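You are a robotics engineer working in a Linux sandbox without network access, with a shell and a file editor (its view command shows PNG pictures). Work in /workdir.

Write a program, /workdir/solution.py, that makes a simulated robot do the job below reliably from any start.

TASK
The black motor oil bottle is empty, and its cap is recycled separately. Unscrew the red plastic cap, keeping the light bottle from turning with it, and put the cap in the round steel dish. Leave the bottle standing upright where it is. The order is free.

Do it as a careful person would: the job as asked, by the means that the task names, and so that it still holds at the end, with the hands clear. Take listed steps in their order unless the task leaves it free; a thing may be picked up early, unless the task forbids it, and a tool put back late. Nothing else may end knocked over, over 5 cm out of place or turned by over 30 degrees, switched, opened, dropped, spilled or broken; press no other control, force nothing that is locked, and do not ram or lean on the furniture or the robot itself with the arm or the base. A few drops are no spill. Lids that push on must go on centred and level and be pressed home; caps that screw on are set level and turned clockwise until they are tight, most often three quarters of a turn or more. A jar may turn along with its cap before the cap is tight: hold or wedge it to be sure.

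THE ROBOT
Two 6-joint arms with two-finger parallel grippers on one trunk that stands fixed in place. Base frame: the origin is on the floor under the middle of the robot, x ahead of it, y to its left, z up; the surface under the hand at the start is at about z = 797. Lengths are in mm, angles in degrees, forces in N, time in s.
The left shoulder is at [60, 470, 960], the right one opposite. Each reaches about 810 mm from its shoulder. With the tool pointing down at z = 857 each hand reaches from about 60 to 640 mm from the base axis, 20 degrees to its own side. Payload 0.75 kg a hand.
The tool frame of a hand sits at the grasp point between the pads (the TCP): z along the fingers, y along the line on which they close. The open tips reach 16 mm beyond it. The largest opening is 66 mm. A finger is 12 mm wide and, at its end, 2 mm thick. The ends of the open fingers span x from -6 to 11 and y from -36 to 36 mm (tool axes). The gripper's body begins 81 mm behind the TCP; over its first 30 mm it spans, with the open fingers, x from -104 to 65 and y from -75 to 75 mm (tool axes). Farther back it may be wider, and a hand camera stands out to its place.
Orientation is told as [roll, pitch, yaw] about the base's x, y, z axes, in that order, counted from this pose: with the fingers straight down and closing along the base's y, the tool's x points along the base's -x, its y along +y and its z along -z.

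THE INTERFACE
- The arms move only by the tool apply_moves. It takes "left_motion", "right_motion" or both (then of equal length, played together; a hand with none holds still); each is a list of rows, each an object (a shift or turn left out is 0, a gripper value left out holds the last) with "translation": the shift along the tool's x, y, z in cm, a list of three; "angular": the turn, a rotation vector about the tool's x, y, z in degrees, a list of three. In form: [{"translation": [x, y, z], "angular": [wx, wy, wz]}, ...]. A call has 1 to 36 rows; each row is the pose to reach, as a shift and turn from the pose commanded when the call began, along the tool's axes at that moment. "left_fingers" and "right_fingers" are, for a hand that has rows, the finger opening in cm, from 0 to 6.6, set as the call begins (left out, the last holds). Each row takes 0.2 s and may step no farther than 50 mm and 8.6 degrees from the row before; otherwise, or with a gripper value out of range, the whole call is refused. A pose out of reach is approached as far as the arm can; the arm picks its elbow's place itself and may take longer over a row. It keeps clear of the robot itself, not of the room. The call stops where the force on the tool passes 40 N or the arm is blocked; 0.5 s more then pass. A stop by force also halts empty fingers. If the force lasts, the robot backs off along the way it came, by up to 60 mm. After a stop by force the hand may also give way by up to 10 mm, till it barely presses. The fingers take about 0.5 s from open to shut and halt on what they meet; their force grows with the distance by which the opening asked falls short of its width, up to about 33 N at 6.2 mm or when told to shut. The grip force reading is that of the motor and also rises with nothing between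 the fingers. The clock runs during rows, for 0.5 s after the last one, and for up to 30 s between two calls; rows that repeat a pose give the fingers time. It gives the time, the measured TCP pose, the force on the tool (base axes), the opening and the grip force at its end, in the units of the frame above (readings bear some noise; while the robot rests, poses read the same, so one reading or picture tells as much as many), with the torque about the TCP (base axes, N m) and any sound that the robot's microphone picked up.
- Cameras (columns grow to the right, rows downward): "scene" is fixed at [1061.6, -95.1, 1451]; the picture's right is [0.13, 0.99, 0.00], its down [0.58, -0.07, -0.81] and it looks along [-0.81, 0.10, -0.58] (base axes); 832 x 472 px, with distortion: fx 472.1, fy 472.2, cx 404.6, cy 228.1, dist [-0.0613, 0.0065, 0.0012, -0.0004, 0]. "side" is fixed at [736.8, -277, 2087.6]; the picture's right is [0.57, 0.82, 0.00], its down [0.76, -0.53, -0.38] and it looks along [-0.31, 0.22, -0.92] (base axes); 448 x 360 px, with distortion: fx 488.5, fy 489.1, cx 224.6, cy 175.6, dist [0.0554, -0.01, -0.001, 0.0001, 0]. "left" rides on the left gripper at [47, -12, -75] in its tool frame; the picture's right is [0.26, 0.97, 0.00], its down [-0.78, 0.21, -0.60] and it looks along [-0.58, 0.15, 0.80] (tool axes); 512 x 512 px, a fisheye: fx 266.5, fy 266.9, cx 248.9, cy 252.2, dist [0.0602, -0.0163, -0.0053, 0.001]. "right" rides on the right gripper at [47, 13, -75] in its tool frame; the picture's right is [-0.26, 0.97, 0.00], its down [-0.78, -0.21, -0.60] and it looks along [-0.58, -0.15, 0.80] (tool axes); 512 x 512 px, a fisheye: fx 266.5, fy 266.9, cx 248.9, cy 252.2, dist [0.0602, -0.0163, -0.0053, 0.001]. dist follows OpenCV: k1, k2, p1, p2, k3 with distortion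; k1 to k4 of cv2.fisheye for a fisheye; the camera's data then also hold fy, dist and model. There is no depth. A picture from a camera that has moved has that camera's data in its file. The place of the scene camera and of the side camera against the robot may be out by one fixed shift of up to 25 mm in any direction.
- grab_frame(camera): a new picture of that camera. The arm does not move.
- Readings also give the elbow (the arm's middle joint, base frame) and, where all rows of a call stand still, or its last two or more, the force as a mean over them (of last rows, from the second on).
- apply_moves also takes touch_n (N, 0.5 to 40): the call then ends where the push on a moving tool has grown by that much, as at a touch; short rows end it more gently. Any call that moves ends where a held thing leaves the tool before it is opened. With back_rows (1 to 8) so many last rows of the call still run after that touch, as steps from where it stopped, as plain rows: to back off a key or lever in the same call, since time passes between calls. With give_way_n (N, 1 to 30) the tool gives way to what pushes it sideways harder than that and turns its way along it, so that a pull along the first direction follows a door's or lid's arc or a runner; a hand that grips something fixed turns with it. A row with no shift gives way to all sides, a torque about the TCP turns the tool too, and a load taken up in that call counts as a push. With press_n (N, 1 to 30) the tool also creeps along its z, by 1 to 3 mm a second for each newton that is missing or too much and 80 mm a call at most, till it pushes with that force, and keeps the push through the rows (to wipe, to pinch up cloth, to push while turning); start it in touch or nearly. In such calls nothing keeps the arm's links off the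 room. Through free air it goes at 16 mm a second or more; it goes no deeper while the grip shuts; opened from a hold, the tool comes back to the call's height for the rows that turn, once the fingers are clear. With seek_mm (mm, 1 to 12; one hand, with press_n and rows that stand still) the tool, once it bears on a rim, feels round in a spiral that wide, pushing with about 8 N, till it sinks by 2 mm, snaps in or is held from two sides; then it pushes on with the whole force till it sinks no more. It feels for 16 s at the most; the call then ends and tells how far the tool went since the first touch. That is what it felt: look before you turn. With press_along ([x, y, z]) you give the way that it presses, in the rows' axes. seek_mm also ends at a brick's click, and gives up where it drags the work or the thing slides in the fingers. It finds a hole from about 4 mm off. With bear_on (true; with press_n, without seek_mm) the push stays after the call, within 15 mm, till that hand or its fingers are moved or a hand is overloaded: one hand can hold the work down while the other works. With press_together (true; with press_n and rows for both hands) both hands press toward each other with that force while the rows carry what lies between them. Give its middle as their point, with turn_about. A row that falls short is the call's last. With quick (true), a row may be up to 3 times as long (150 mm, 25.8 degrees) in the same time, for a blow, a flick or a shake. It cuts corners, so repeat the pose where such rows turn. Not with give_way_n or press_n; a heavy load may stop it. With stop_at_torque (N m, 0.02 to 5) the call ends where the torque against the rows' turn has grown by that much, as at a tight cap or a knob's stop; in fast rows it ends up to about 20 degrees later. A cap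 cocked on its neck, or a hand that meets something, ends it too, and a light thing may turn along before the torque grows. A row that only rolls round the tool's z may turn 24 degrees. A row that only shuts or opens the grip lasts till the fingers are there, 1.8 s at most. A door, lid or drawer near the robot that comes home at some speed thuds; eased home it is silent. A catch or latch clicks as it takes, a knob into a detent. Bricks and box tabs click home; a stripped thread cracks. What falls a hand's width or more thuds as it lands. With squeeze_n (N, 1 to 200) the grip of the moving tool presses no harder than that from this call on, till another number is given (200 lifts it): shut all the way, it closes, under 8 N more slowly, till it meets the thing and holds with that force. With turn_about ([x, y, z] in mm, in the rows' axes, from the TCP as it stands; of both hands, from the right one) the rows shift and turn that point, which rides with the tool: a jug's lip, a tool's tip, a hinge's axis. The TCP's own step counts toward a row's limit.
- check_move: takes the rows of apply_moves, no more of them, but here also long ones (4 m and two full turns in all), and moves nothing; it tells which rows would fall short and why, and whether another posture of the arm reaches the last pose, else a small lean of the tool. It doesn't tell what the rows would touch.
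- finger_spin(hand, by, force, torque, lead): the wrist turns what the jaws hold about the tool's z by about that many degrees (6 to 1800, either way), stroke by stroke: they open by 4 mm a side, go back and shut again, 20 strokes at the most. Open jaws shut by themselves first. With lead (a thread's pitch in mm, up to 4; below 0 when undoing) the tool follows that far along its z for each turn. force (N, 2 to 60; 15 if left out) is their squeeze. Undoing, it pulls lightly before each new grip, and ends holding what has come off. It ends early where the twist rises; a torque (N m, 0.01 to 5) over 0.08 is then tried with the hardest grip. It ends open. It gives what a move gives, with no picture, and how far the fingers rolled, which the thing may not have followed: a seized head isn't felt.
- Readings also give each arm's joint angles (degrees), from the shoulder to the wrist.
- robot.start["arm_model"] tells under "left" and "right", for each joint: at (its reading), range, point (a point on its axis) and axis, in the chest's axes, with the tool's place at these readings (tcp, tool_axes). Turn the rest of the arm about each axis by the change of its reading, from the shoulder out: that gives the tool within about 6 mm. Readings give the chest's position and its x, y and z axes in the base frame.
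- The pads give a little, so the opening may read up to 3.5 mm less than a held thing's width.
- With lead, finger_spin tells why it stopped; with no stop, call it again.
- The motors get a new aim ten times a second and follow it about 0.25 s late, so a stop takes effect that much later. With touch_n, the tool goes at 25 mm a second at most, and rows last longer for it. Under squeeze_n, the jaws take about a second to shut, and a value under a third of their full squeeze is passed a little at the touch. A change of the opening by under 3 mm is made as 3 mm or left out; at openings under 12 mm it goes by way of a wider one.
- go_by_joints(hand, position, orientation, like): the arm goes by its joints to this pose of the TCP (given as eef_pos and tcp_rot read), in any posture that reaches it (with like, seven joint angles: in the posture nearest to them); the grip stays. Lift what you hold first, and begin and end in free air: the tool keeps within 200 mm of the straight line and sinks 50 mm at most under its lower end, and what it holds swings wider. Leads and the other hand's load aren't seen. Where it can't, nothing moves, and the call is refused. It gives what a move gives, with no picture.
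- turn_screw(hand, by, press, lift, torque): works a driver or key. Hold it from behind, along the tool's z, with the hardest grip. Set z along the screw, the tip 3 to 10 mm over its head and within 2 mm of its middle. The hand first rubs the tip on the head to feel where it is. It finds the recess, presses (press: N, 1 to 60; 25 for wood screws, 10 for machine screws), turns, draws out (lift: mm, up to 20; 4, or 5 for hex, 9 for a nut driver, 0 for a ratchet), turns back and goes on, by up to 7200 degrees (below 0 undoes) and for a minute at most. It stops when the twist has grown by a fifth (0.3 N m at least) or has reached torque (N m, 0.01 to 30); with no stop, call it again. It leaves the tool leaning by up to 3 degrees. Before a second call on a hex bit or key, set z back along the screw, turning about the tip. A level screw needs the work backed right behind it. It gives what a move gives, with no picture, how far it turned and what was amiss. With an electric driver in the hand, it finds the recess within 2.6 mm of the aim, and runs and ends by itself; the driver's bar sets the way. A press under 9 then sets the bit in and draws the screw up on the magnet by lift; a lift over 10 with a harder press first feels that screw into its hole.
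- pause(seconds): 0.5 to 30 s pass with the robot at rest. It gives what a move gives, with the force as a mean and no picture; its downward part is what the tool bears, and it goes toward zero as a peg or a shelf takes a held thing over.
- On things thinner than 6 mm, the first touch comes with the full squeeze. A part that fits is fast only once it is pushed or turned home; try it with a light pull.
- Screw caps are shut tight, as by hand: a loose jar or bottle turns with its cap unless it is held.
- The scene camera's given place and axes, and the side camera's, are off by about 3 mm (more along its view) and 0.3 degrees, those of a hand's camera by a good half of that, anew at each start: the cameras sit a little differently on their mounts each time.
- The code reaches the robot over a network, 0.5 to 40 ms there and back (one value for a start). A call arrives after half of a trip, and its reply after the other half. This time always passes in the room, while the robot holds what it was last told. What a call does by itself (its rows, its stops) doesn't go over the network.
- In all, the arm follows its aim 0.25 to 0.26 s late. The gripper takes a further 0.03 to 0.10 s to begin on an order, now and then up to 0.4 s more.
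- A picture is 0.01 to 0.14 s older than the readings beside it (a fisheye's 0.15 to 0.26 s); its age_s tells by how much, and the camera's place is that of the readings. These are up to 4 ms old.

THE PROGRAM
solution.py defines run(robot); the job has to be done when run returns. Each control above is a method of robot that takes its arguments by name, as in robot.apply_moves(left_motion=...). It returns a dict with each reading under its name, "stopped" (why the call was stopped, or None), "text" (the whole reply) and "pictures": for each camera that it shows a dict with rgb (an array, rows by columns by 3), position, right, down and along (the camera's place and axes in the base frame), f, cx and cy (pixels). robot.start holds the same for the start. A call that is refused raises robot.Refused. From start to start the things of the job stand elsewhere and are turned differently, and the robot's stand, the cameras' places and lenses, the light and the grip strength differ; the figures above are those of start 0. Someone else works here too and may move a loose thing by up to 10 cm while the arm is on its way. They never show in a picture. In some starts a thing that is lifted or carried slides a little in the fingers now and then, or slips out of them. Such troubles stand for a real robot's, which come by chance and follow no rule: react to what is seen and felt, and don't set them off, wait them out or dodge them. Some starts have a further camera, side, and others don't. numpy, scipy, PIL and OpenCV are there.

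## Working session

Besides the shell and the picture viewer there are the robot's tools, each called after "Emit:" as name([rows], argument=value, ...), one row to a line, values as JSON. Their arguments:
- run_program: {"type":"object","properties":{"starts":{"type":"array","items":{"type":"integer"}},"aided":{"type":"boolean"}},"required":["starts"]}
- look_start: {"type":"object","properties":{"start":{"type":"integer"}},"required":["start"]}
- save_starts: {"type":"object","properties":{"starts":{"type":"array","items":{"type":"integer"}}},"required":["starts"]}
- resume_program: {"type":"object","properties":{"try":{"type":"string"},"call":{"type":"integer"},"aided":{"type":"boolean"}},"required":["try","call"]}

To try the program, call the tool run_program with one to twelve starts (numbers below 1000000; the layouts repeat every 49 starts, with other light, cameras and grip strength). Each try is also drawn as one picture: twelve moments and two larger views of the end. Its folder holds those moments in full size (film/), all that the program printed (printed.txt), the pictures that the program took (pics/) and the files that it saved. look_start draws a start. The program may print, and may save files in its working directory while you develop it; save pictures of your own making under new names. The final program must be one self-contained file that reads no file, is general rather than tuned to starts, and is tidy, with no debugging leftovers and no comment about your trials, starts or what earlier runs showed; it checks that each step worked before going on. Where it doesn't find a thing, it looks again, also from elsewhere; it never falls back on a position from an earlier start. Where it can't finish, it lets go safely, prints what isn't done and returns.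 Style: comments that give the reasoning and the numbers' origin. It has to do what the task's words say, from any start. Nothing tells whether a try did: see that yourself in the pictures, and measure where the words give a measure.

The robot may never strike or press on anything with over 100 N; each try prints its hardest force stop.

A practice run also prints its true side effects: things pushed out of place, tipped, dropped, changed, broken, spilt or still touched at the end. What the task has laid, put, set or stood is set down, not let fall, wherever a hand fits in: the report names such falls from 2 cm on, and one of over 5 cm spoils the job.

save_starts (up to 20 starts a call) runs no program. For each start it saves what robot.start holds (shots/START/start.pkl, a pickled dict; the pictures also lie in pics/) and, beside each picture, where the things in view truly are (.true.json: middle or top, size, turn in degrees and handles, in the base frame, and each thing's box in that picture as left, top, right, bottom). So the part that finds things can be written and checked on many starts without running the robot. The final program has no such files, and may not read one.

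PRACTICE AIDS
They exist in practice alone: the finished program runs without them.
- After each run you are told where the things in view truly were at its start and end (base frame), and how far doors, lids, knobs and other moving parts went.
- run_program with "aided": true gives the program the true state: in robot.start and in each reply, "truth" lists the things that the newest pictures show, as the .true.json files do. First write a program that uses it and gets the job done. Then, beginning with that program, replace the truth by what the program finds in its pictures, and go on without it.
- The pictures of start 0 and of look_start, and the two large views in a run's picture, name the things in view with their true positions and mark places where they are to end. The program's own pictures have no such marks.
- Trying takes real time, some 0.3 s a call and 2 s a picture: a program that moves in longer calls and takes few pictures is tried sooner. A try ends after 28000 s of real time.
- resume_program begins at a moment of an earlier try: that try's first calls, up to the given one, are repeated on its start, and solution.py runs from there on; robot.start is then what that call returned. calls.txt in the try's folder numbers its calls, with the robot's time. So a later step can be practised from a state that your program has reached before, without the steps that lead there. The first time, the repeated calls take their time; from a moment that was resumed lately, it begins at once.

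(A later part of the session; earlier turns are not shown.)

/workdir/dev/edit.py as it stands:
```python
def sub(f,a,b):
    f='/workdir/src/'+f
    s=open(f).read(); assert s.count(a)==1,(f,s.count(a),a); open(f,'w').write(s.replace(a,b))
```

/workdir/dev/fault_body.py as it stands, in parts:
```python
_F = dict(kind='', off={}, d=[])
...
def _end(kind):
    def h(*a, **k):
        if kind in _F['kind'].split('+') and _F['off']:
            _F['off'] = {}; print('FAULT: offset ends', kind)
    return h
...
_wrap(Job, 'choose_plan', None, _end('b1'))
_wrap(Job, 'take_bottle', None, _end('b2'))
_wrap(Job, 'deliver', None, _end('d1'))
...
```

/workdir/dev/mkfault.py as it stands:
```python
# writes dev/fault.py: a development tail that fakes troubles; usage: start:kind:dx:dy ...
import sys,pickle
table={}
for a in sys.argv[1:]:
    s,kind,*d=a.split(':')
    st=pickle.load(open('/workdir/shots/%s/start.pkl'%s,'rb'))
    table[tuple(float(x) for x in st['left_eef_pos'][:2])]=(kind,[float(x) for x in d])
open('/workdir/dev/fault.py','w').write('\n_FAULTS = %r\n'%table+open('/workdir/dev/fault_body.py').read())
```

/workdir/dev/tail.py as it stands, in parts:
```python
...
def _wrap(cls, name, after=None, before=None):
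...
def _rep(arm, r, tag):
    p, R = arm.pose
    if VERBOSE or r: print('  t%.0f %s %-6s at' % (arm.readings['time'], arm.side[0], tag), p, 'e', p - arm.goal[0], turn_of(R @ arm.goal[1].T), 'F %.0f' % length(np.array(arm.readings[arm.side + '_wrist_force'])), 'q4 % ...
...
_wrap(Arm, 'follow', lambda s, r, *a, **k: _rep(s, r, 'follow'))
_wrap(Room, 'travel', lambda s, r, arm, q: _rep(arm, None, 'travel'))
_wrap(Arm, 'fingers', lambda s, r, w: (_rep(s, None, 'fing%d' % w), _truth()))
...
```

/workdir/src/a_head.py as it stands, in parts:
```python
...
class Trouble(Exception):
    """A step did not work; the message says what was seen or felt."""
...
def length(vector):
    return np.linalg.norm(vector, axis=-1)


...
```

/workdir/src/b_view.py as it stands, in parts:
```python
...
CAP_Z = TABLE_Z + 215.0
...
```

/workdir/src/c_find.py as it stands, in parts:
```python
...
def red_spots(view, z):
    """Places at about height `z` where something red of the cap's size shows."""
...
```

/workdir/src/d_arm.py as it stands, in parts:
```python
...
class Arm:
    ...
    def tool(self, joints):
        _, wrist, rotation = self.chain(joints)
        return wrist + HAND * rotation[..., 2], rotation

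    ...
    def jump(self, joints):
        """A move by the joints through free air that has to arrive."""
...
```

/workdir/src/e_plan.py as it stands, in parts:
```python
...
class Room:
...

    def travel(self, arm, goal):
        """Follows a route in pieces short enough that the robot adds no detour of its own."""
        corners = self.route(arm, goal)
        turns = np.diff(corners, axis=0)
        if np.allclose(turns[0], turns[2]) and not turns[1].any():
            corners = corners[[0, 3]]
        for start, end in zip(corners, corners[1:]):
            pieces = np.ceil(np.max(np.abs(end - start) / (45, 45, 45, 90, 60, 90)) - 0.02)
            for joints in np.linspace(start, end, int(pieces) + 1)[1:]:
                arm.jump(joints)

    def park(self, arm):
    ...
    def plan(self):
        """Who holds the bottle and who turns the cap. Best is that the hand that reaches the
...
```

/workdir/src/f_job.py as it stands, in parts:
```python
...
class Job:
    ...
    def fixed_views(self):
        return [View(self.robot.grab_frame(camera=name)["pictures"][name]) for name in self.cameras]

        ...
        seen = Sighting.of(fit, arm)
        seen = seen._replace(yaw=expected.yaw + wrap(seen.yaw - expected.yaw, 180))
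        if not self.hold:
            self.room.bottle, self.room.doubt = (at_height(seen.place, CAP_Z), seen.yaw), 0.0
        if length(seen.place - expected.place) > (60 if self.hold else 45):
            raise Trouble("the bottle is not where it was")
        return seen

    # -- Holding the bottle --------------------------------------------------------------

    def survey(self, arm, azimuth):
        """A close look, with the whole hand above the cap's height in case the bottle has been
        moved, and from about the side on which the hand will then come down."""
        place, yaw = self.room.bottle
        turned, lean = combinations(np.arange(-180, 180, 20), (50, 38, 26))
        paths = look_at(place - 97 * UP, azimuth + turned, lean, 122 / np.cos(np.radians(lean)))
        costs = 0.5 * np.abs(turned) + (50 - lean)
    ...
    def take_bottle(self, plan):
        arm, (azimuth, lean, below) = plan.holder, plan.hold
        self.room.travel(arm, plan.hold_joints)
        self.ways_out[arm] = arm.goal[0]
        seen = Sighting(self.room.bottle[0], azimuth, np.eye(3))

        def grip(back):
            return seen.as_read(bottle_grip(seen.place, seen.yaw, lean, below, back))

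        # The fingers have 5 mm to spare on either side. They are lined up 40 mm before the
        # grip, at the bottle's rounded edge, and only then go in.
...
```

```bash
cd /workdir && head -24 runs/016_start21/trace.txt | cut -c1-190; echo ....; grep -n -A45 -m1 SETDOWN runs/016_start14/trace.txt | cut -c1-190; echo ...; head -22 runs/016_start4/trace.txt | cut -c1-190
```

```text
  t2 l travel at [ 286.8  408.6 1136.4] e [ 0.  -0.6  0.5] [ 0.  -0.   0.1] F 13 q4 100 w 65.9 o [ 281.7  -69.7 1125.7] 
  t5 r travel at [ 287.5 -408.5 1136.5] e [0.7 0.7 0.6] [-0.1 -0.1 -0. ] F 13 q4 100 w 65.9 o [ 286.8  409.2 1135.8] 
GLANCE t5 on the bottle (array([ 397.7,  122.8, 1012. ]), '93') [578.6  16.8 811. ] None
PLAN ('90', 'left', array([273.1,  75. , 104. ]), array([0., 0., 0.]), array([40.3, 80.3]), 56.0)
  t8 l travel at [ 391.2  239.1 1072. ] e [-0.3  1.2 -1. ] [ 0.5  0.1 -0. ] F 6 q4 106 w 65.9 o [ 287.3 -409.5 1136.2] 
   #0 find_bottle (array([ 425.1,   68.4, 1012.8]), 'yaw 95.4', 'tilt', array([ 2.1, -0.3]), 's 0.78 0.96 n 129', 'lev', array([ 427.2,   68.1, 1015.1]))
PLAN ('83', 'right', array([ 95.4,  75. , 104. ]), array([0., 0., 0.]), array([-142.9,  -67.9]), 40.0)
  t12 l travel at [ 286.8  408.9 1136.2] e [ 0.  -0.3  0.3] [-0.2 -0.1 -0. ] F 8 q4 100 w 65.9 o [ 287.1 -409.6 1135.9] 
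  t15 r travel at [ 407.9   11.3 1072.1] e [-0.2 -2.1 -0.9] [-0.6  0.  -0.1] F 22 q4 62 w 65.9 o [ 286.3  409.2 1137.2] 
   #1 find_bottle (array([414.4,  70.6, 992.8]), 'yaw 95.8', 'tilt', array([-0.5,  4.7]), 's 0.86 0.96 n 71', 'lev', array([413.6,  77. , 997.7]))
PLAN ('60', 'right', array([ 95.8,  75. , 104. ]), array([0., 0., 0.]), array([-128.3,  -53.3]), 40.0)
FAULT: offset ends b2
  t19 r travel at [394.6  37.9 926.4] e [ 1.1 -1.8 -0.2] [-0.2 -0.4 -0.3] F 17 q4 88 w 65.9 o [ 286.4  409.2 1137.9] 
   #2 find_bottle (array([400.6, 128.4, 998.5]), 'yaw 106.2', 'tilt', array([-0.3,  3.1]), 's 0.80 0.81 n 89', 'lev', array([ 401. ,  124.4, 1003.2]))
  t22 r follow at [427.5  31.4 917.7] e [-0.7  0.7 -0.1] [-0.1 -0.  -0.1] F 21 q4 70 w 65.9 o [ 286.3  409.1 1138.7] 
   #3 find_bottle (array([402.7, 122.4, 991.4]), 'yaw 105.0', 'tilt', array([-0.6,  4. ]), 's 0.81 0.73 n 97', 'lev', array([403.6, 117. , 997.8]))
  t25 r follow at [420.5  52.  903.2] e [-0.3 -0.6 -1. ] [-0.1  0.1  0.2] F 21 q4 68 w 65.9 o [ 286.2  409.1 1139. ] 
   #4 find_bottle (array([403.8, 123. , 992.2]), 'yaw 104.3', 'tilt', array([-0.9,  3.8]), 's 0.63 0.77 n 69', 'lev', array([405.2, 116.9, 997. ]))
  t28 r follow at [411.6  90.1 894.8] e [-0.5  0.3  1.8] [-0.   0.2  0.1] F 23 q4 61 w 65.9 o [ 286.1  409.2 1138.9] 
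  t30 r fing0  at [412.9  91.2 894.7] e [0.8 1.4 1.7] [ 0.1  0.3 -0.2] F 16 q4 61 w 54.2 o [ 286.1  409.2 1139. ] 
  t32 l travel at [ 355.   175.3 1070.6] e [-0.3  0.4 -0.1] [ 0.2  0.1 -0.1] F 7 q4 110 w 65.9 o [412.9  91.4 894.7] 
   #5 find_bottle (array([ 426. ,  112.9, 1009.5]), 'yaw 103.4', 'tilt', array([1.7, 0.3]), 's 0.71 0.94 n 110', 'lev', array([ 427.8,  113.2, 1011.3]))
  t36 l follow at [ 414.9  129.9 1037.4] e [-0.6  0.2 -0.5] [ 0.1 -0.3 -0.1] F 14 q4 100 w 65.9 o [412.9  91.6 894.7] 
   #6 find_bottle (array([ 425.6,  112. , 1011.4]), 'yaw 103.4', 'tilt', array([1.3, 0.6]), 's 0.70 0.97 n 80', 'lev', array([ 426.2,  112.3, 1011.5]))
....
65:SETDOWN [ 560.8 -188.1  815. ] az 69 lean 40 held [ 1.  -0.   2.5]
66-  t112 r follow at [ 556.3 -197.2  845.1] e [-1.4 -0.9 -0.2] [-0.2 -0.  -0.3] F 15 q4 87 w 38.0 o [420.3 -13.8 897.8] 
67-  t114 r follow at [ 560.8 -189.1  829.8] e [ 0.4 -0.2  0.5] [ 0.3 -0.2 -0.2] F 15 q4 86 w 38.0 o [420.4 -13.7 897.7] 
68-  t114 r follow at [ 560.8 -188.5  826.7] e [0.4 0.4 0.4] [ 0.2 -0.2 -0.1] F 15 q4 86 w 38.0 o [420.4 -13.7 897.7] 
69-  t115 r follow at [ 561.5 -188.3  825.2] e [1.1 0.6 1.9] [ 0.2 -0.5 -0. ] F 7 q4 86 w 38.0 o [420.4 -13.7 897.7] 
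70-  t116 r follow at [ 560.7 -188.9  820.4] e [ 0.3 -0.   0.1] [ 0.1 -0.1  0.1] F 8 q4 86 w 38.0 o [420.4 -13.7 897.7] 
71-  t117 r follow at [ 561.  -188.7  817.7] e [0.6 0.2 0.4] [ 0.1 -0.4  0.2] F 5 q4 86 w 38.0 o [420.4 -13.7 897.7] 
72-  t118 r follow at [ 560.5 -188.9  814.2] e [ 0.1 -0.  -0.1] [ 0.3 -0.2 -0.2] F 5 q4 86 w 38.0 o [420.4 -13.7 897.7] 
73-  t119 r follow at [ 560.5 -188.9  814. ] e [ 0.1 -0.   2.7] [ 0.2 -0.1 -0.2] F 15 q4 86 w 38.0 o [420.4 -13.7 897.7] 
74-  t120 r follow at [ 561.  -188.5  814. ] e [0.6 0.4 5.7] [ 0.3 -0.3 -0. ] F 22 q4 86 w 38.0 o [420.4 -13.6 897.6] 
75-  t122 r fing54 at [ 562.6 -190.4  814.4] e [ 2.2 -1.5  6.1] [ 0.3 -0.4 -0.5] F 2 q4 86 w 53.8 o [420.5 -13.7 897.7] 
76-  t126 r follow at [ 545.9 -228.1  937.1] e [ 0.  -0.5 -1.2] [ 0.1 -0.   0.2] F 8 q4 88 w 53.8 o [420.5 -13.6 897.7] 
77-  t129 r travel at [ 288.  -408.9 1136. ] e [1.2 0.3 0.1] [ 0.  -0.4  0.2] F 13 q4 100 w 53.8 o [420.5 -13.6 897.7] 
78-  t131 r fing66 at [ 285.8 -410.3 1135.8] e [-1.  -1.1 -0.1] [-0.2  0.  -0.2] F 4 q4 100 w 66.0 o [420.5 -13.6 897.7] 
79-  t132 l follow at [419.9 -12.4 897.4] e [ 0.8 -0.1 -4.8] [ 0.   0.2 -0.1] F 24 q4 78 w 54.1 o [ 285.7 -410.4 1135.9] 
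80-  t134 l fing66 at [419.8 -12.2 897.6] e [ 0.7  0.1 -4.6] [ 0.   0.2 -0.1] F 17 q4 78 w 66.0 o [ 285.6 -410.4 1136. ] 
81-  t136 l follow at [347.3 -11.8 904.5] e [ 0.1 -0.6 -1.5] [-0.1 -0.2 -0.2] F 23 q4 84 w 66.0 o [ 285.4 -410.5 1136.1] 
82-RELEASED True
83-  t142 l travel at [ 286.8  409.2 1133.8] e [ 0.  -0.  -2.1] [ 0.3  0.  -0.1] F 9 q4 100 w 66.0 o [ 284.9 -410.4 1136.1] 
84-GLANCE t142 on the table (array([ 447.1,  -12.7, 1012. ]), '359') [ 643.9 -124.3  811. ] [ 577.7 -194.3  804.4]
85-  t145 r travel at [ 539.2 -214.3  927.8] e [-1.1 -0.1  1. ] [ 0.1  0.  -0.2] F 15 q4 89 w 66.0 o [ 286.8  409.1 1135.5] 
86-   #16 find_loose_cap (array([ 558. , -196.6,  805.1]), 'yaw 4.6', 'tilt', array([0.7, 0.5]), 's 0.88 0.88 n 36', 'lev', array([ 559.4, -195.6,  805.5]))
87-  t149 r follow at [ 539.4 -207.4  870.7] e [ 0.8 -0.7 -0.1] [ 0.1 -0.1  0. ] F 6 q4 91 w 66.0 o [ 286.3  408.9 1136.4] 
88-   #17 find_loose_cap (array([ 560.6, -194.8,  804.5]), 'yaw 5.6', 'tilt', array([0.9, 1.1]), 's 0.90 0.90 n 38', 'lev', array([ 561.6, -193.6,  805.1]))
89-  t152 r follow at [ 551.9 -198.9  836. ] e [-0.1 -0.2  0.6] [-0.   0.1 -0.1] F 15 q4 88 w 66.0 o [ 286.1  408.9 1137.4] 
90-   #18 find_loose_cap (array([ 561.6, -193.3,  805.6]), 'yaw 5.3', 'tilt', array([2.1, 2.1]), 's 0.92 0.92 n 38', 'lev', array([ 562.7, -192.2,  806.2]))
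91-  t155 r follow at [ 559.5 -194.4  817.3] e [ 0.1 -0.4  0.8] [ 0.1 -0.2 -0.1] F 16 q4 84 w 66.0 o [ 286.4  409.2 1138.2] 
92-  t157 r fing0  at [ 559.3 -193.3  817.4] e [-0.1  0.7  0.9] [-0.1  0.   0.3] F 13 q4 84 w 38.0 o [ 286.4  409.2 1138.5] 
93-  t160 r follow at [ 539.5 -213.6  926. ] e [-0.8  0.6 -0.8] [0.  0.  0.1] F 9 q4 86 w 38.0 o [ 286.2  409.  1138.8] 
94-  t162 r travel at [ 605.7 -147.5  941. ] e [-1.5 -1.5  0.5] [-0.1  0.2 -0. ] F 18 q4 72 w 38.0 o [ 286.2  409.1 1138.9] 
95-   #19 find_dish (array([ 629.5, -132.7,  806.1]), 'yaw -0.0', 'tilt', array([2.4, 1.6]), 's 0.89 0.00 n 94', 'lev', array([ 635.1, -128.9,  807.6]))
96-  t164 r travel at [ 598.5 -150.1  942.4] e [-0.   0.5  1.7] [ 0.1 -0.3 -0. ] F 20 q4 68 w 38.0 o [ 286.1  409.1 1139.2] 
97-   #20 find_dish (array([ 629.9, -134. ,  806.8]), 'yaw -0.0', 'tilt', array([2.2, 1.4]), 's 0.82 0.00 n 91', 'lev', array([ 635.1, -130.7,  808.6]))
98-SETDOWN [ 635.1 -130.7  819.6] az 31 lean 34 held [ 2.6 -0.2 10.5]
99-  t168 r follow at [ 624.9 -136.6  854.2] e [-0.  -0.2  0.4] [-0.1  0.4 -0. ] F 20 q4 62 w 38.0 o [ 286.1  409.2 1139.2] 
100-  t169 r follow at [ 631.6 -133.   837.7] e [-0.2 -0.6 -0.1] [ 0.1 -0.  -0. ] F 21 q4 59 w 38.0 o [ 286.1  409.3 1139.3] 
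101-  t170 r follow at [ 632.6 -132.7  836.2] e [ 0.8 -0.3  1.4] [ 0.2 -0.3  0. ] F 20 q4 59 w 38.0 o [ 286.1  409.3 1139.4] 
102-  t171 r follow at [ 632.7 -132.8  833.7] e [ 0.9 -0.4  1.9] [ 0.  -0.2 -0. ] F 9 q4 59 w 38.0 o [ 286.   409.3 1139.4] 
103-  t172 r follow at [ 633.4 -132.3  832.2] e [1.6 0.1 3.4] [ 0.3 -0.6 -0. ] F 6 q4 59 w 38.0 o [ 286.   409.3 1139.5] 
104-  t174 r fing54 at [ 633.1 -132.2  831.7] e [1.3 0.2 2.9] [ 0.3 -0.4 -0.1] F 3 q4 59 w 54.1 o [ 286.   409.3 1139.6] 
105-  t178 r follow at [ 595.9 -154.9  945.7] e [-0.3 -1.4 -1.1] [ 0.1 -0.1 -0.1] F 22 q4 68 w 54.1 o [ 285.9  409.3 1139.7] 
106-  t181 r travel at [ 287.5 -409.5 1135.6] e [ 0.7 -0.3 -0.3] [ 0.1 -0.1 -0.4] F 10 q4 100 w 54.1 o [ 285.6  409.5 1140. ] 
107-  t183 r fing66 at [ 287.  -409.8 1135.9] e [ 0.2 -0.6 -0. ] [ 0.1  0.  -0.4] F 3 q4 100 w 66.0 o [ 285.5  409.6 1140.1] 
108-GLANCE t183 in the dish (array([ 447.1,  -12.7, 1012. ]), '359') [ 644.1 -124.2  811. ] [ 577.7 -194.3  804.4]
109-The cap lies in the dish.
...
  t2 l travel at [ 287.2  408.8 1136.8] e [ 0.4 -0.4  0.9] [-0.1 -0.2 -0. ] F 15 q4 100 w 65.9 o [ 277.9  -84.  1125.9] 
  t5 r travel at [ 287.2 -408.4 1136. ] e [0.4 0.8 0.1] [-0.   0.1  0.2] F 14 q4 100 w 65.9 o [ 286.7  409.5 1135.9] 
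GLANCE t5 on the bottle (array([ 459.7,   89.9, 1012. ]), '70') [ 640.9 -103.6  811. ] None
PLAN ('85', 'left', array([249.9,  75. , 104. ]), array([0., 0., 0.]), array([34.5, 74.5]), 56.0)
  t9 l travel at [ 498.3  199.2 1072.1] e [-1.   1.2 -0.9] [ 0.6 -0.1  0.2] F 23 q4 55 w 65.9 o [ 287.1 -409.1 1135.1] 
   #0 find_bottle (array([ 374.5,   94.2, 1013.4]), 'yaw 70.8', 'tilt', array([-1.3, -0.6]), 's 0.61 0.96 n 70', 'lev', array([ 373.1,   93.6, 1017.5]))
PLAN ('89', 'left', array([250.8,  75. , 104. ]), array([0., 0., 0.]), array([34.4, 74.4]), 56.0)
FAULT: offset ends b2
  t13 l travel at [494.6 186.8 926.1] e [-0.6  1.1 -0.5] [ 0.4 -0.3  0.1] F 19 q4 77 w 65.9 o [ 286.9 -409.3 1135. ] 
   #1 find_bottle None
Starting afresh: the left hand does not see the bottle.
GLANCE t14 on the bottle (array([ 369.8,   89.8, 1012. ]), '70') [ 640.9 -103.6  811. ] None
  t16 l follow at [496.3 185.6 926.1] e [ 1.1 -0.1 -0.5] [0.1 0.  0.2] F 8 q4 77 w 65.9 o [ 286.8 -409.4 1135. ] 
  t19 l travel at [ 287.8  408.8 1136.4] e [ 1.  -0.4  0.5] [-0.  -0.1 -0. ] F 13 q4 100 w 65.9 o [ 286.7 -409.4 1135.1] 
GLANCE t19 on the bottle (array([ 369.7,   89.9, 1012. ]), '70') [ 640.9 -103.6  811. ] None
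PLAN ('58', 'left', array([250.,  75., 104.]), array([0., 0., 0.]), array([33.6, 88.6]), 48.0)
  t23 l travel at [ 408.5  199.7 1071.4] e [-0.7  1.6 -1.6] [ 0.7 -0.2  0.2] F 16 q4 85 w 65.9 o [ 286.4 -409.3 1135.2] 
   #2 find_bottle (array([ 376.4,   97. , 1015.2]), 'yaw 68.9', 'tilt', array([-0.2, -0.3]), 's 0.85 0.97 n 114', 'lev', array([ 376.2,   96.7, 1015.9]))
PLAN ('58', 'left', array([248.9,  75. , 104. ]), array([0., 0., 0.]), array([25.8, 65.8]), 48.0)
  t27 l travel at [410.9 188.7 926. ] e [-0.5  1.  -0.6] [ 0.1 -0.2  0.1] F 15 q4 100 w 65.9 o [ 286.3 -409.4 1135.3] 
   #3 find_bottle (array([ 377.5,   99.5, 1010.3]), 'yaw -110.0', 'tilt', array([-0.4, -0.7]), 's 0.64 0.80 n 79', 'lev', array([ 378.1,  100.6, 1011.7]))
  t30 l follow at [400.3 164.2 915.8] e [-0.5  1.  -2.2] [ 0.4  0.3 -0.2] F 15 q4 102 w 65.9 o [ 286.2 -409.4 1135.4] 
```

View /workdir/runs/016_start21/film.png

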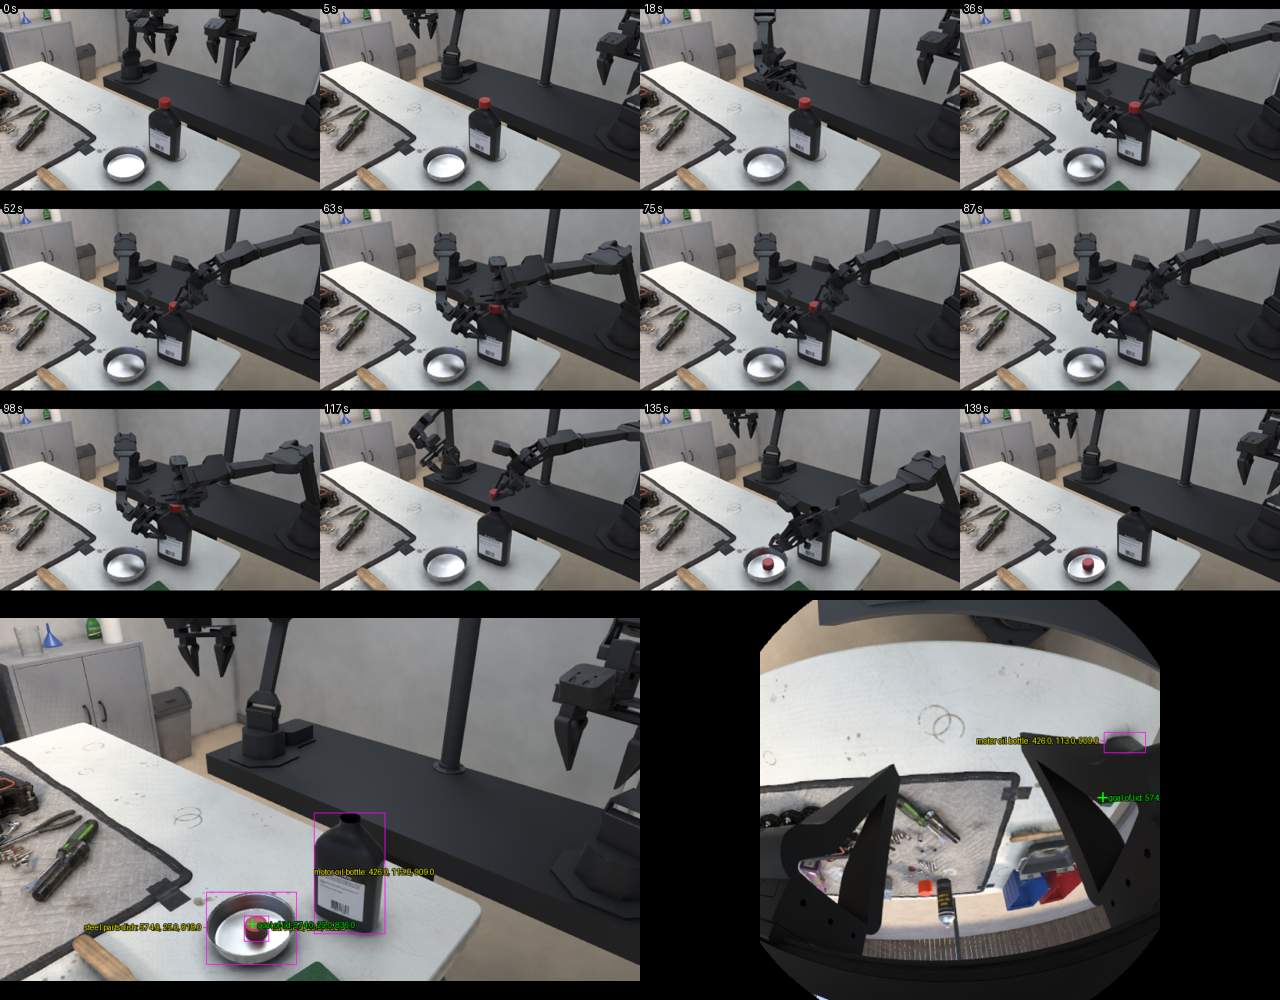

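```bash
cd /workdir && cat > /tmp/v/e.py <<'E'
exec(open('/workdir/dev/edit.py').read())
sub('e_plan.py','''    def travel(self, arm, goal):
        """Follows a route in pieces short enough that the robot adds no detour of its own."""
''','''    def travel(self, arm, goal, watch=None):
        """Follows a route in pieces short enough that the robot adds no detour of its own.
        `watch`, if given, is called before every 40 mm."""
''')
sub('e_plan.py','''            pieces = np.ceil(np.max(np.abs(end - start) / (45, 45, 45, 90, 60, 90)) - 0.02)
            for joints in np.linspace(start, end, int(pieces) + 1)[1:]:
                arm.jump(joints)
''','''            pieces = np.max(np.abs(end - start) / (45, 45, 45, 90, 60, 90))
            if watch:
                pieces = max(pieces, length(arm.tool(end)[0] - arm.tool(start)[0]) / 40)
            for joints in np.linspace(start, end, int(np.ceil(pieces - 0.02)) + 1)[1:]:
                if watch:
                    watch()
                arm.jump(joints)
''')
sub('f_job.py','''    # -- Holding the bottle ---''','''    def check_unmoved(self):
        """A red spot that is gone may only be hidden by the hand. If a new one shows near by
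        as well, the bottle has been moved, perhaps into the hand's way."""
        def missing(spots, others):
            return [spot for spot in spots if length(spot - self.room.bottle[0]) < 140
                    and all(length(spot - other) > 25 for other in others)]

        for views in zip(self.room.views, self.fixed_views()):
            before, now = (red_spots(view, CAP_Z) for view in views)
            if missing(before, now) and missing(now, before):
                raise Trouble("the bottle has been moved")

    # -- Holding the bottle ---''')
sub('f_job.py','self.room.travel(arm, plan.hold_joints)','self.room.travel(arm, plan.hold_joints, self.check_unmoved)')
s=open('/workdir/dev/tail.py').read()
s=s.replace("lambda s, r, arm, q: _rep(arm, None, 'travel')","lambda s, r, arm, q, *a: _rep(arm, None, 'travel')")
open('/workdir/dev/tail.py','w').write(s)
s=open('/workdir/dev/fault_body.py').read()
s=s.replace("_wrap(Job, 'take_bottle', None, _end('b2'))","""def _b2(job):
    _F['n'] = _F.get('n', 0) + 1
    if _F['n'] == 3 and 'b2' in _F['kind'] and _F['off']:
        for v in job.room.views: v.eye = v.eye + _F['off']['find_bottle']
        _end('b2')()
_wrap(Job, 'check_unmoved', None, _b2)""")
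open('/workdir/dev/fault_body.py','w').write(s)
E
python /tmp/v/e.py && python dev/mkfault.py 21:b2:-30:60 0:droplift 1:droplift:40:-60:0 4:dropdish 5:dropat:400:-120:120 9:dropat:470:-150:60 12:droplift:-60:-80:-20 14:dropat:520:-300:100 18:droplift:0:-100:-100 26:dropat:450:120:150 && dev/mk.sh tail fault
```

```text
1529 solution.py
```

Emit:
run_program(starts=[21,0,1,4,5,9,12,14,18,26])

```text
start 21: the program ran to its end; ended at 168 s after 141 calls; force stops 0; side effects: none; picture: runs/017_start21/film.png
truly, at the start (base frame, mm): motor oil bottle middle [423.0, 68.0, 908.0], turned -86.0 degrees; lid middle [423.0, 68.0, 1012.0], turned -86.0 degrees; steel parts dish middle [574.0, 23.0, 818.0], turned -149.0 degrees
truly, at the end (base frame, mm): motor oil bottle middle [420.0, 70.0, 909.0], turned -87.0 degrees; lid middle [568.0, 28.0, 822.0], turned 175.0 degrees; steel parts dish middle [574.0, 25.0, 818.0], turned -147.0 degrees
truly, parts that move: lockout tail cap turns from 0 (shut) to 90 (open) degrees: 0 at the start, 0 to 0 on the way, 0 at the end
faked: b2 [-30.0, 60.0] match 0.0
Starting afresh: the bottle has been moved.
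The cap lies in the dish.

start 0: the program ran to its end; ended at 306 s after 281 calls; force stops 0; side effects: none; picture: runs/017_start0/film.png
truly, at the start (base frame, mm): motor oil bottle middle [384.0, 64.0, 908.0], turned 136.0 degrees; lid middle [384.0, 64.0, 1012.0], turned 136.0 degrees; steel parts dish middle [578.0, -24.0, 818.0], turned -167.0 degrees
truly, at the end (base frame, mm): motor oil bottle middle [386.0, 60.0, 908.0], turned 136.0 degrees; lid middle [570.0, -30.0, 822.0], turned 70.0 degrees; steel parts dish middle [576.0, -22.0, 818.0], turned -167.0 degrees
truly, parts that move: flashlight button slides from 0 (shut) to 2 (open) mm: -0 at the start, -0 to -0 on the way, -0 at the end; lockout tail cap turns from 0 (shut) to 90 (open) degrees: 0 at the start, 0 to 0 on the way, 0 at the end
faked: droplift [] match 0.0
Starting afresh: the cap has slipped out.
The cap has slipped out of the fingers.
Starting afresh: the right hand does not see the bottle.
The cap lies in the dish.

start 1: the program ran to its end; ended at 222 s after 186 calls; force stops 0; side effects: none; picture: runs/017_start1/film.png
truly, at the start (base frame, mm): motor oil bottle middle [358.0, 149.0, 908.0], turned -73.0 degrees; lid middle [358.0, 149.0, 1012.0], turned -73.0 degrees; steel parts dish middle [601.0, -95.0, 818.0], turned -113.0 degrees; sponge middle [610.0, 180.0, 813.0]
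truly, at the end (base frame, mm): motor oil bottle middle [359.0, 147.0, 909.0], turned -73.0 degrees; lid middle [600.0, -105.0, 822.0], turned -147.0 degrees; steel parts dish middle [599.0, -107.0, 818.0], turned -102.0 degrees
truly, parts that move: lockout tail cap turns from 0 (shut) to 90 (open) degrees: 0 at the start, 0 to 0 on the way, 0 at the end; flashlight button slides from 0 (shut) to 2 (open) mm: -0 at the start, -0 to -0 on the way, -0 at the end
faked: droplift [40.0, -60.0, 0.0] match 0.0
Starting afresh: the cap has slipped out.
The cap has slipped out of the fingers.
The cap lies in the dish.

start 4: the program ran to its end; ended at 175 s after 152 calls; force stops 0; side effects: none; picture: runs/017_start4/film.png
truly, at the start (base frame, mm): motor oil bottle middle [376.0, 97.0, 908.0], turned 70.0 degrees; lid middle [376.0, 97.0, 1012.0], turned 70.0 degrees; steel parts dish middle [646.0, -95.0, 818.0], turned -23.0 degrees
truly, at the end (base frame, mm): motor oil bottle middle [377.0, 95.0, 909.0], turned 70.0 degrees; lid middle [630.0, -133.0, 822.0], turned 74.0 degrees; steel parts dish middle [647.0, -95.0, 818.0], turned -24.0 degrees
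truly, parts that move: lockout tail cap turns from 0 (shut) to 90 (open) degrees: 0 at the start, 0 to 0 on the way, 0 at the end
faked: dropdish [] match 0.0
Starting afresh: the cap has slipped out.
The cap has slipped out of the fingers.
The cap lies in the dish.

start 5: the program ran to its end; ended at 200 s after 157 calls; force stops 0; side effects: none; picture: runs/017_start5/film.png
truly, at the start (base frame, mm): motor oil bottle middle [283.0, 77.0, 908.0], turned -62.0 degrees; lid middle [283.0, 77.0, 1012.0], turned -62.0 degrees; steel parts dish middle [569.0, -44.0, 818.0], turned 159.0 degrees
truly, at the end (base frame, mm): motor oil bottle middle [285.0, 74.0, 908.0], turned -62.0 degrees; lid middle [566.0, -39.0, 831.0], turned 143.0 degrees; steel parts dish middle [565.0, -42.0, 818.0], turned 161.0 degrees
truly, parts that move: lockout tail cap turns from 0 (shut) to 90 (open) degrees: 0 at the start, 0 to 0 on the way, 0 at the end
faked: dropat [400.0, -120.0, 120.0] match 0.0
Starting afresh: the cap has slipped out.
The cap has slipped out of the fingers.
The cap lies in the dish.

start 9: the program ran to its end; ended at 214 s after 173 calls; force stops 0; side effects: none; picture: runs/017_start9/film.png
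truly, at the start (base frame, mm): motor oil bottle middle [330.0, 78.0, 908.0], turned -49.0 degrees; lid middle [330.0, 78.0, 1012.0], turned -49.0 degrees; steel parts dish middle [590.0, -154.0, 818.0], turned -44.0 degrees; sponge middle [610.0, 80.0, 813.0]
truly, at the end (base frame, mm): motor oil bottle middle [332.0, 79.0, 908.0], turned -48.0 degrees; lid middle [593.0, -153.0, 822.0], turned -128.0 degrees; steel parts dish middle [589.0, -153.0, 818.0], turned -45.0 degrees
truly, parts that move: flashlight button slides from 0 (shut) to 2 (open) mm: -0 at the start, -0 to -0 on the way, -0 at the end; lockout tail cap turns from 0 (shut) to 90 (open) degrees: 0 at the start, 0 to 0 on the way, 0 at the end
faked: dropat [470.0, -150.0, 60.0] match 0.0
Starting afresh: the cap has slipped out.
The cap has slipped out of the fingers.
The cap lies in the dish.

start 12: the program ran to its end; ended at 198 s after 168 calls; force stops 0; side effects: none; picture: runs/017_start12/film.png
truly, at the start (base frame, mm): motor oil bottle middle [474.0, 51.0, 908.0], turned 138.0 degrees; lid middle [474.0, 51.0, 1012.0], turned 138.0 degrees; steel parts dish middle [656.0, -195.0, 818.0], turned 17.0 degrees
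truly, at the end (base frame, mm): motor oil bottle middle [476.0, 50.0, 908.0], turned 138.0 degrees; lid middle [658.0, -205.0, 822.0], turned 16.0 degrees; steel parts dish middle [657.0, -208.0, 818.0], turned 14.0 degrees
truly, parts that move: lockout tail cap turns from 0 (shut) to 90 (open) degrees: 0 at the start, 0 to 0 on the way, 0 at the end
faked: droplift [-60.0, -80.0, -20.0] match 0.0
Starting afresh: the cap has slipped out.
The cap has slipped out of the fingers.
The cap lies in the dish.

start 14: the program ran to its end; ended at 197 s after 154 calls; force stops 0; side effects: none; picture: runs/017_start14/film.png
truly, at the start (base frame, mm): motor oil bottle middle [452.0, -9.0, 908.0], turned 0.0 degrees; lid middle [452.0, -9.0, 1012.0], turned 0.0 degrees; steel parts dish middle [639.0, -125.0, 818.0], turned 86.0 degrees
truly, at the end (base frame, mm): motor oil bottle middle [453.0, -12.0, 909.0], turned 0.0 degrees; lid middle [643.0, -121.0, 822.0], turned -74.0 degrees; steel parts dish middle [638.0, -124.0, 818.0], turned 86.0 degrees
truly, parts that move: lockout tail cap turns from 0 (shut) to 90 (open) degrees: 0 at the start, 0 to 0 on the way, 0 at the end; pliers handle turns from 0 (shut) to 22 (open) degrees: -0 at the start, -0 to -0 on the way, -0 at the end
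faked: dropat [520.0, -300.0, 100.0] match 0.0
Starting afresh: the cap has slipped out.
The cap has slipped out of the fingers.
The cap lies in the dish.

start 18: the program ran to its end; ended at 186 s after 147 calls; force stops 0; side effects: none; picture: runs/017_start18/film.png
truly, at the start (base frame, mm): motor oil bottle middle [427.0, 18.0, 908.0], turned -90.0 degrees; lid middle [427.0, 18.0, 1012.0], turned -90.0 degrees; steel parts dish middle [646.0, -218.0, 818.0], turned -79.0 degrees
truly, at the end (base frame, mm): motor oil bottle middle [429.0, 16.0, 908.0], turned -90.0 degrees; lid middle [648.0, -216.0, 822.0], turned 173.0 degrees; steel parts dish middle [646.0, -218.0, 818.0], turned -79.0 degrees
truly, parts that move: lockout tail cap turns from 0 (shut) to 90 (open) degrees: 0 at the start, 0 to 0 on the way, 0 at the end; flashlight button slides from 0 (shut) to 2 (open) mm: -0 at the start, -0 to -0 on the way, -0 at the end
faked: droplift [0.0, -100.0, -100.0] match 0.0
Starting afresh: the cap has slipped out.
The cap has slipped out of the fingers.
The cap lies in the dish.

start 26: the program ran to its end; ended at 258 s after 206 calls; force stops 0; side effects: none; picture: runs/017_start26/film.png
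truly, at the start (base frame, mm): motor oil bottle middle [338.0, -52.0, 908.0], turned -158.0 degrees; lid middle [338.0, -52.0, 1012.0], turned -159.0 degrees; steel parts dish middle [675.0, -220.0, 818.0], turned 179.0 degrees
truly, at the end (base frame, mm): motor oil bottle middle [339.0, -50.0, 909.0], turned -158.0 degrees; lid middle [676.0, -216.0, 822.0], turned 26.0 degrees; steel parts dish middle [675.0, -220.0, 818.0], turned 179.0 degrees
truly, parts that move: lockout tail cap turns from 0 (shut) to 90 (open) degrees: 0 at the start, 0 to 0 on the way, 0 at the end; flashlight button slides from 0 (shut) to 2 (open) mm: -0 at the start, -0 to -0 on the way, -0 at the end
faked: dropat [450.0, 120.0, 150.0] match 0.0
Starting afresh: the cap has slipped out.
The cap has slipped out of the fingers.
Starting afresh: the cap is not where it lay.
Starting afresh: the cap is not where it lay.
The cap lies in the dish.
```

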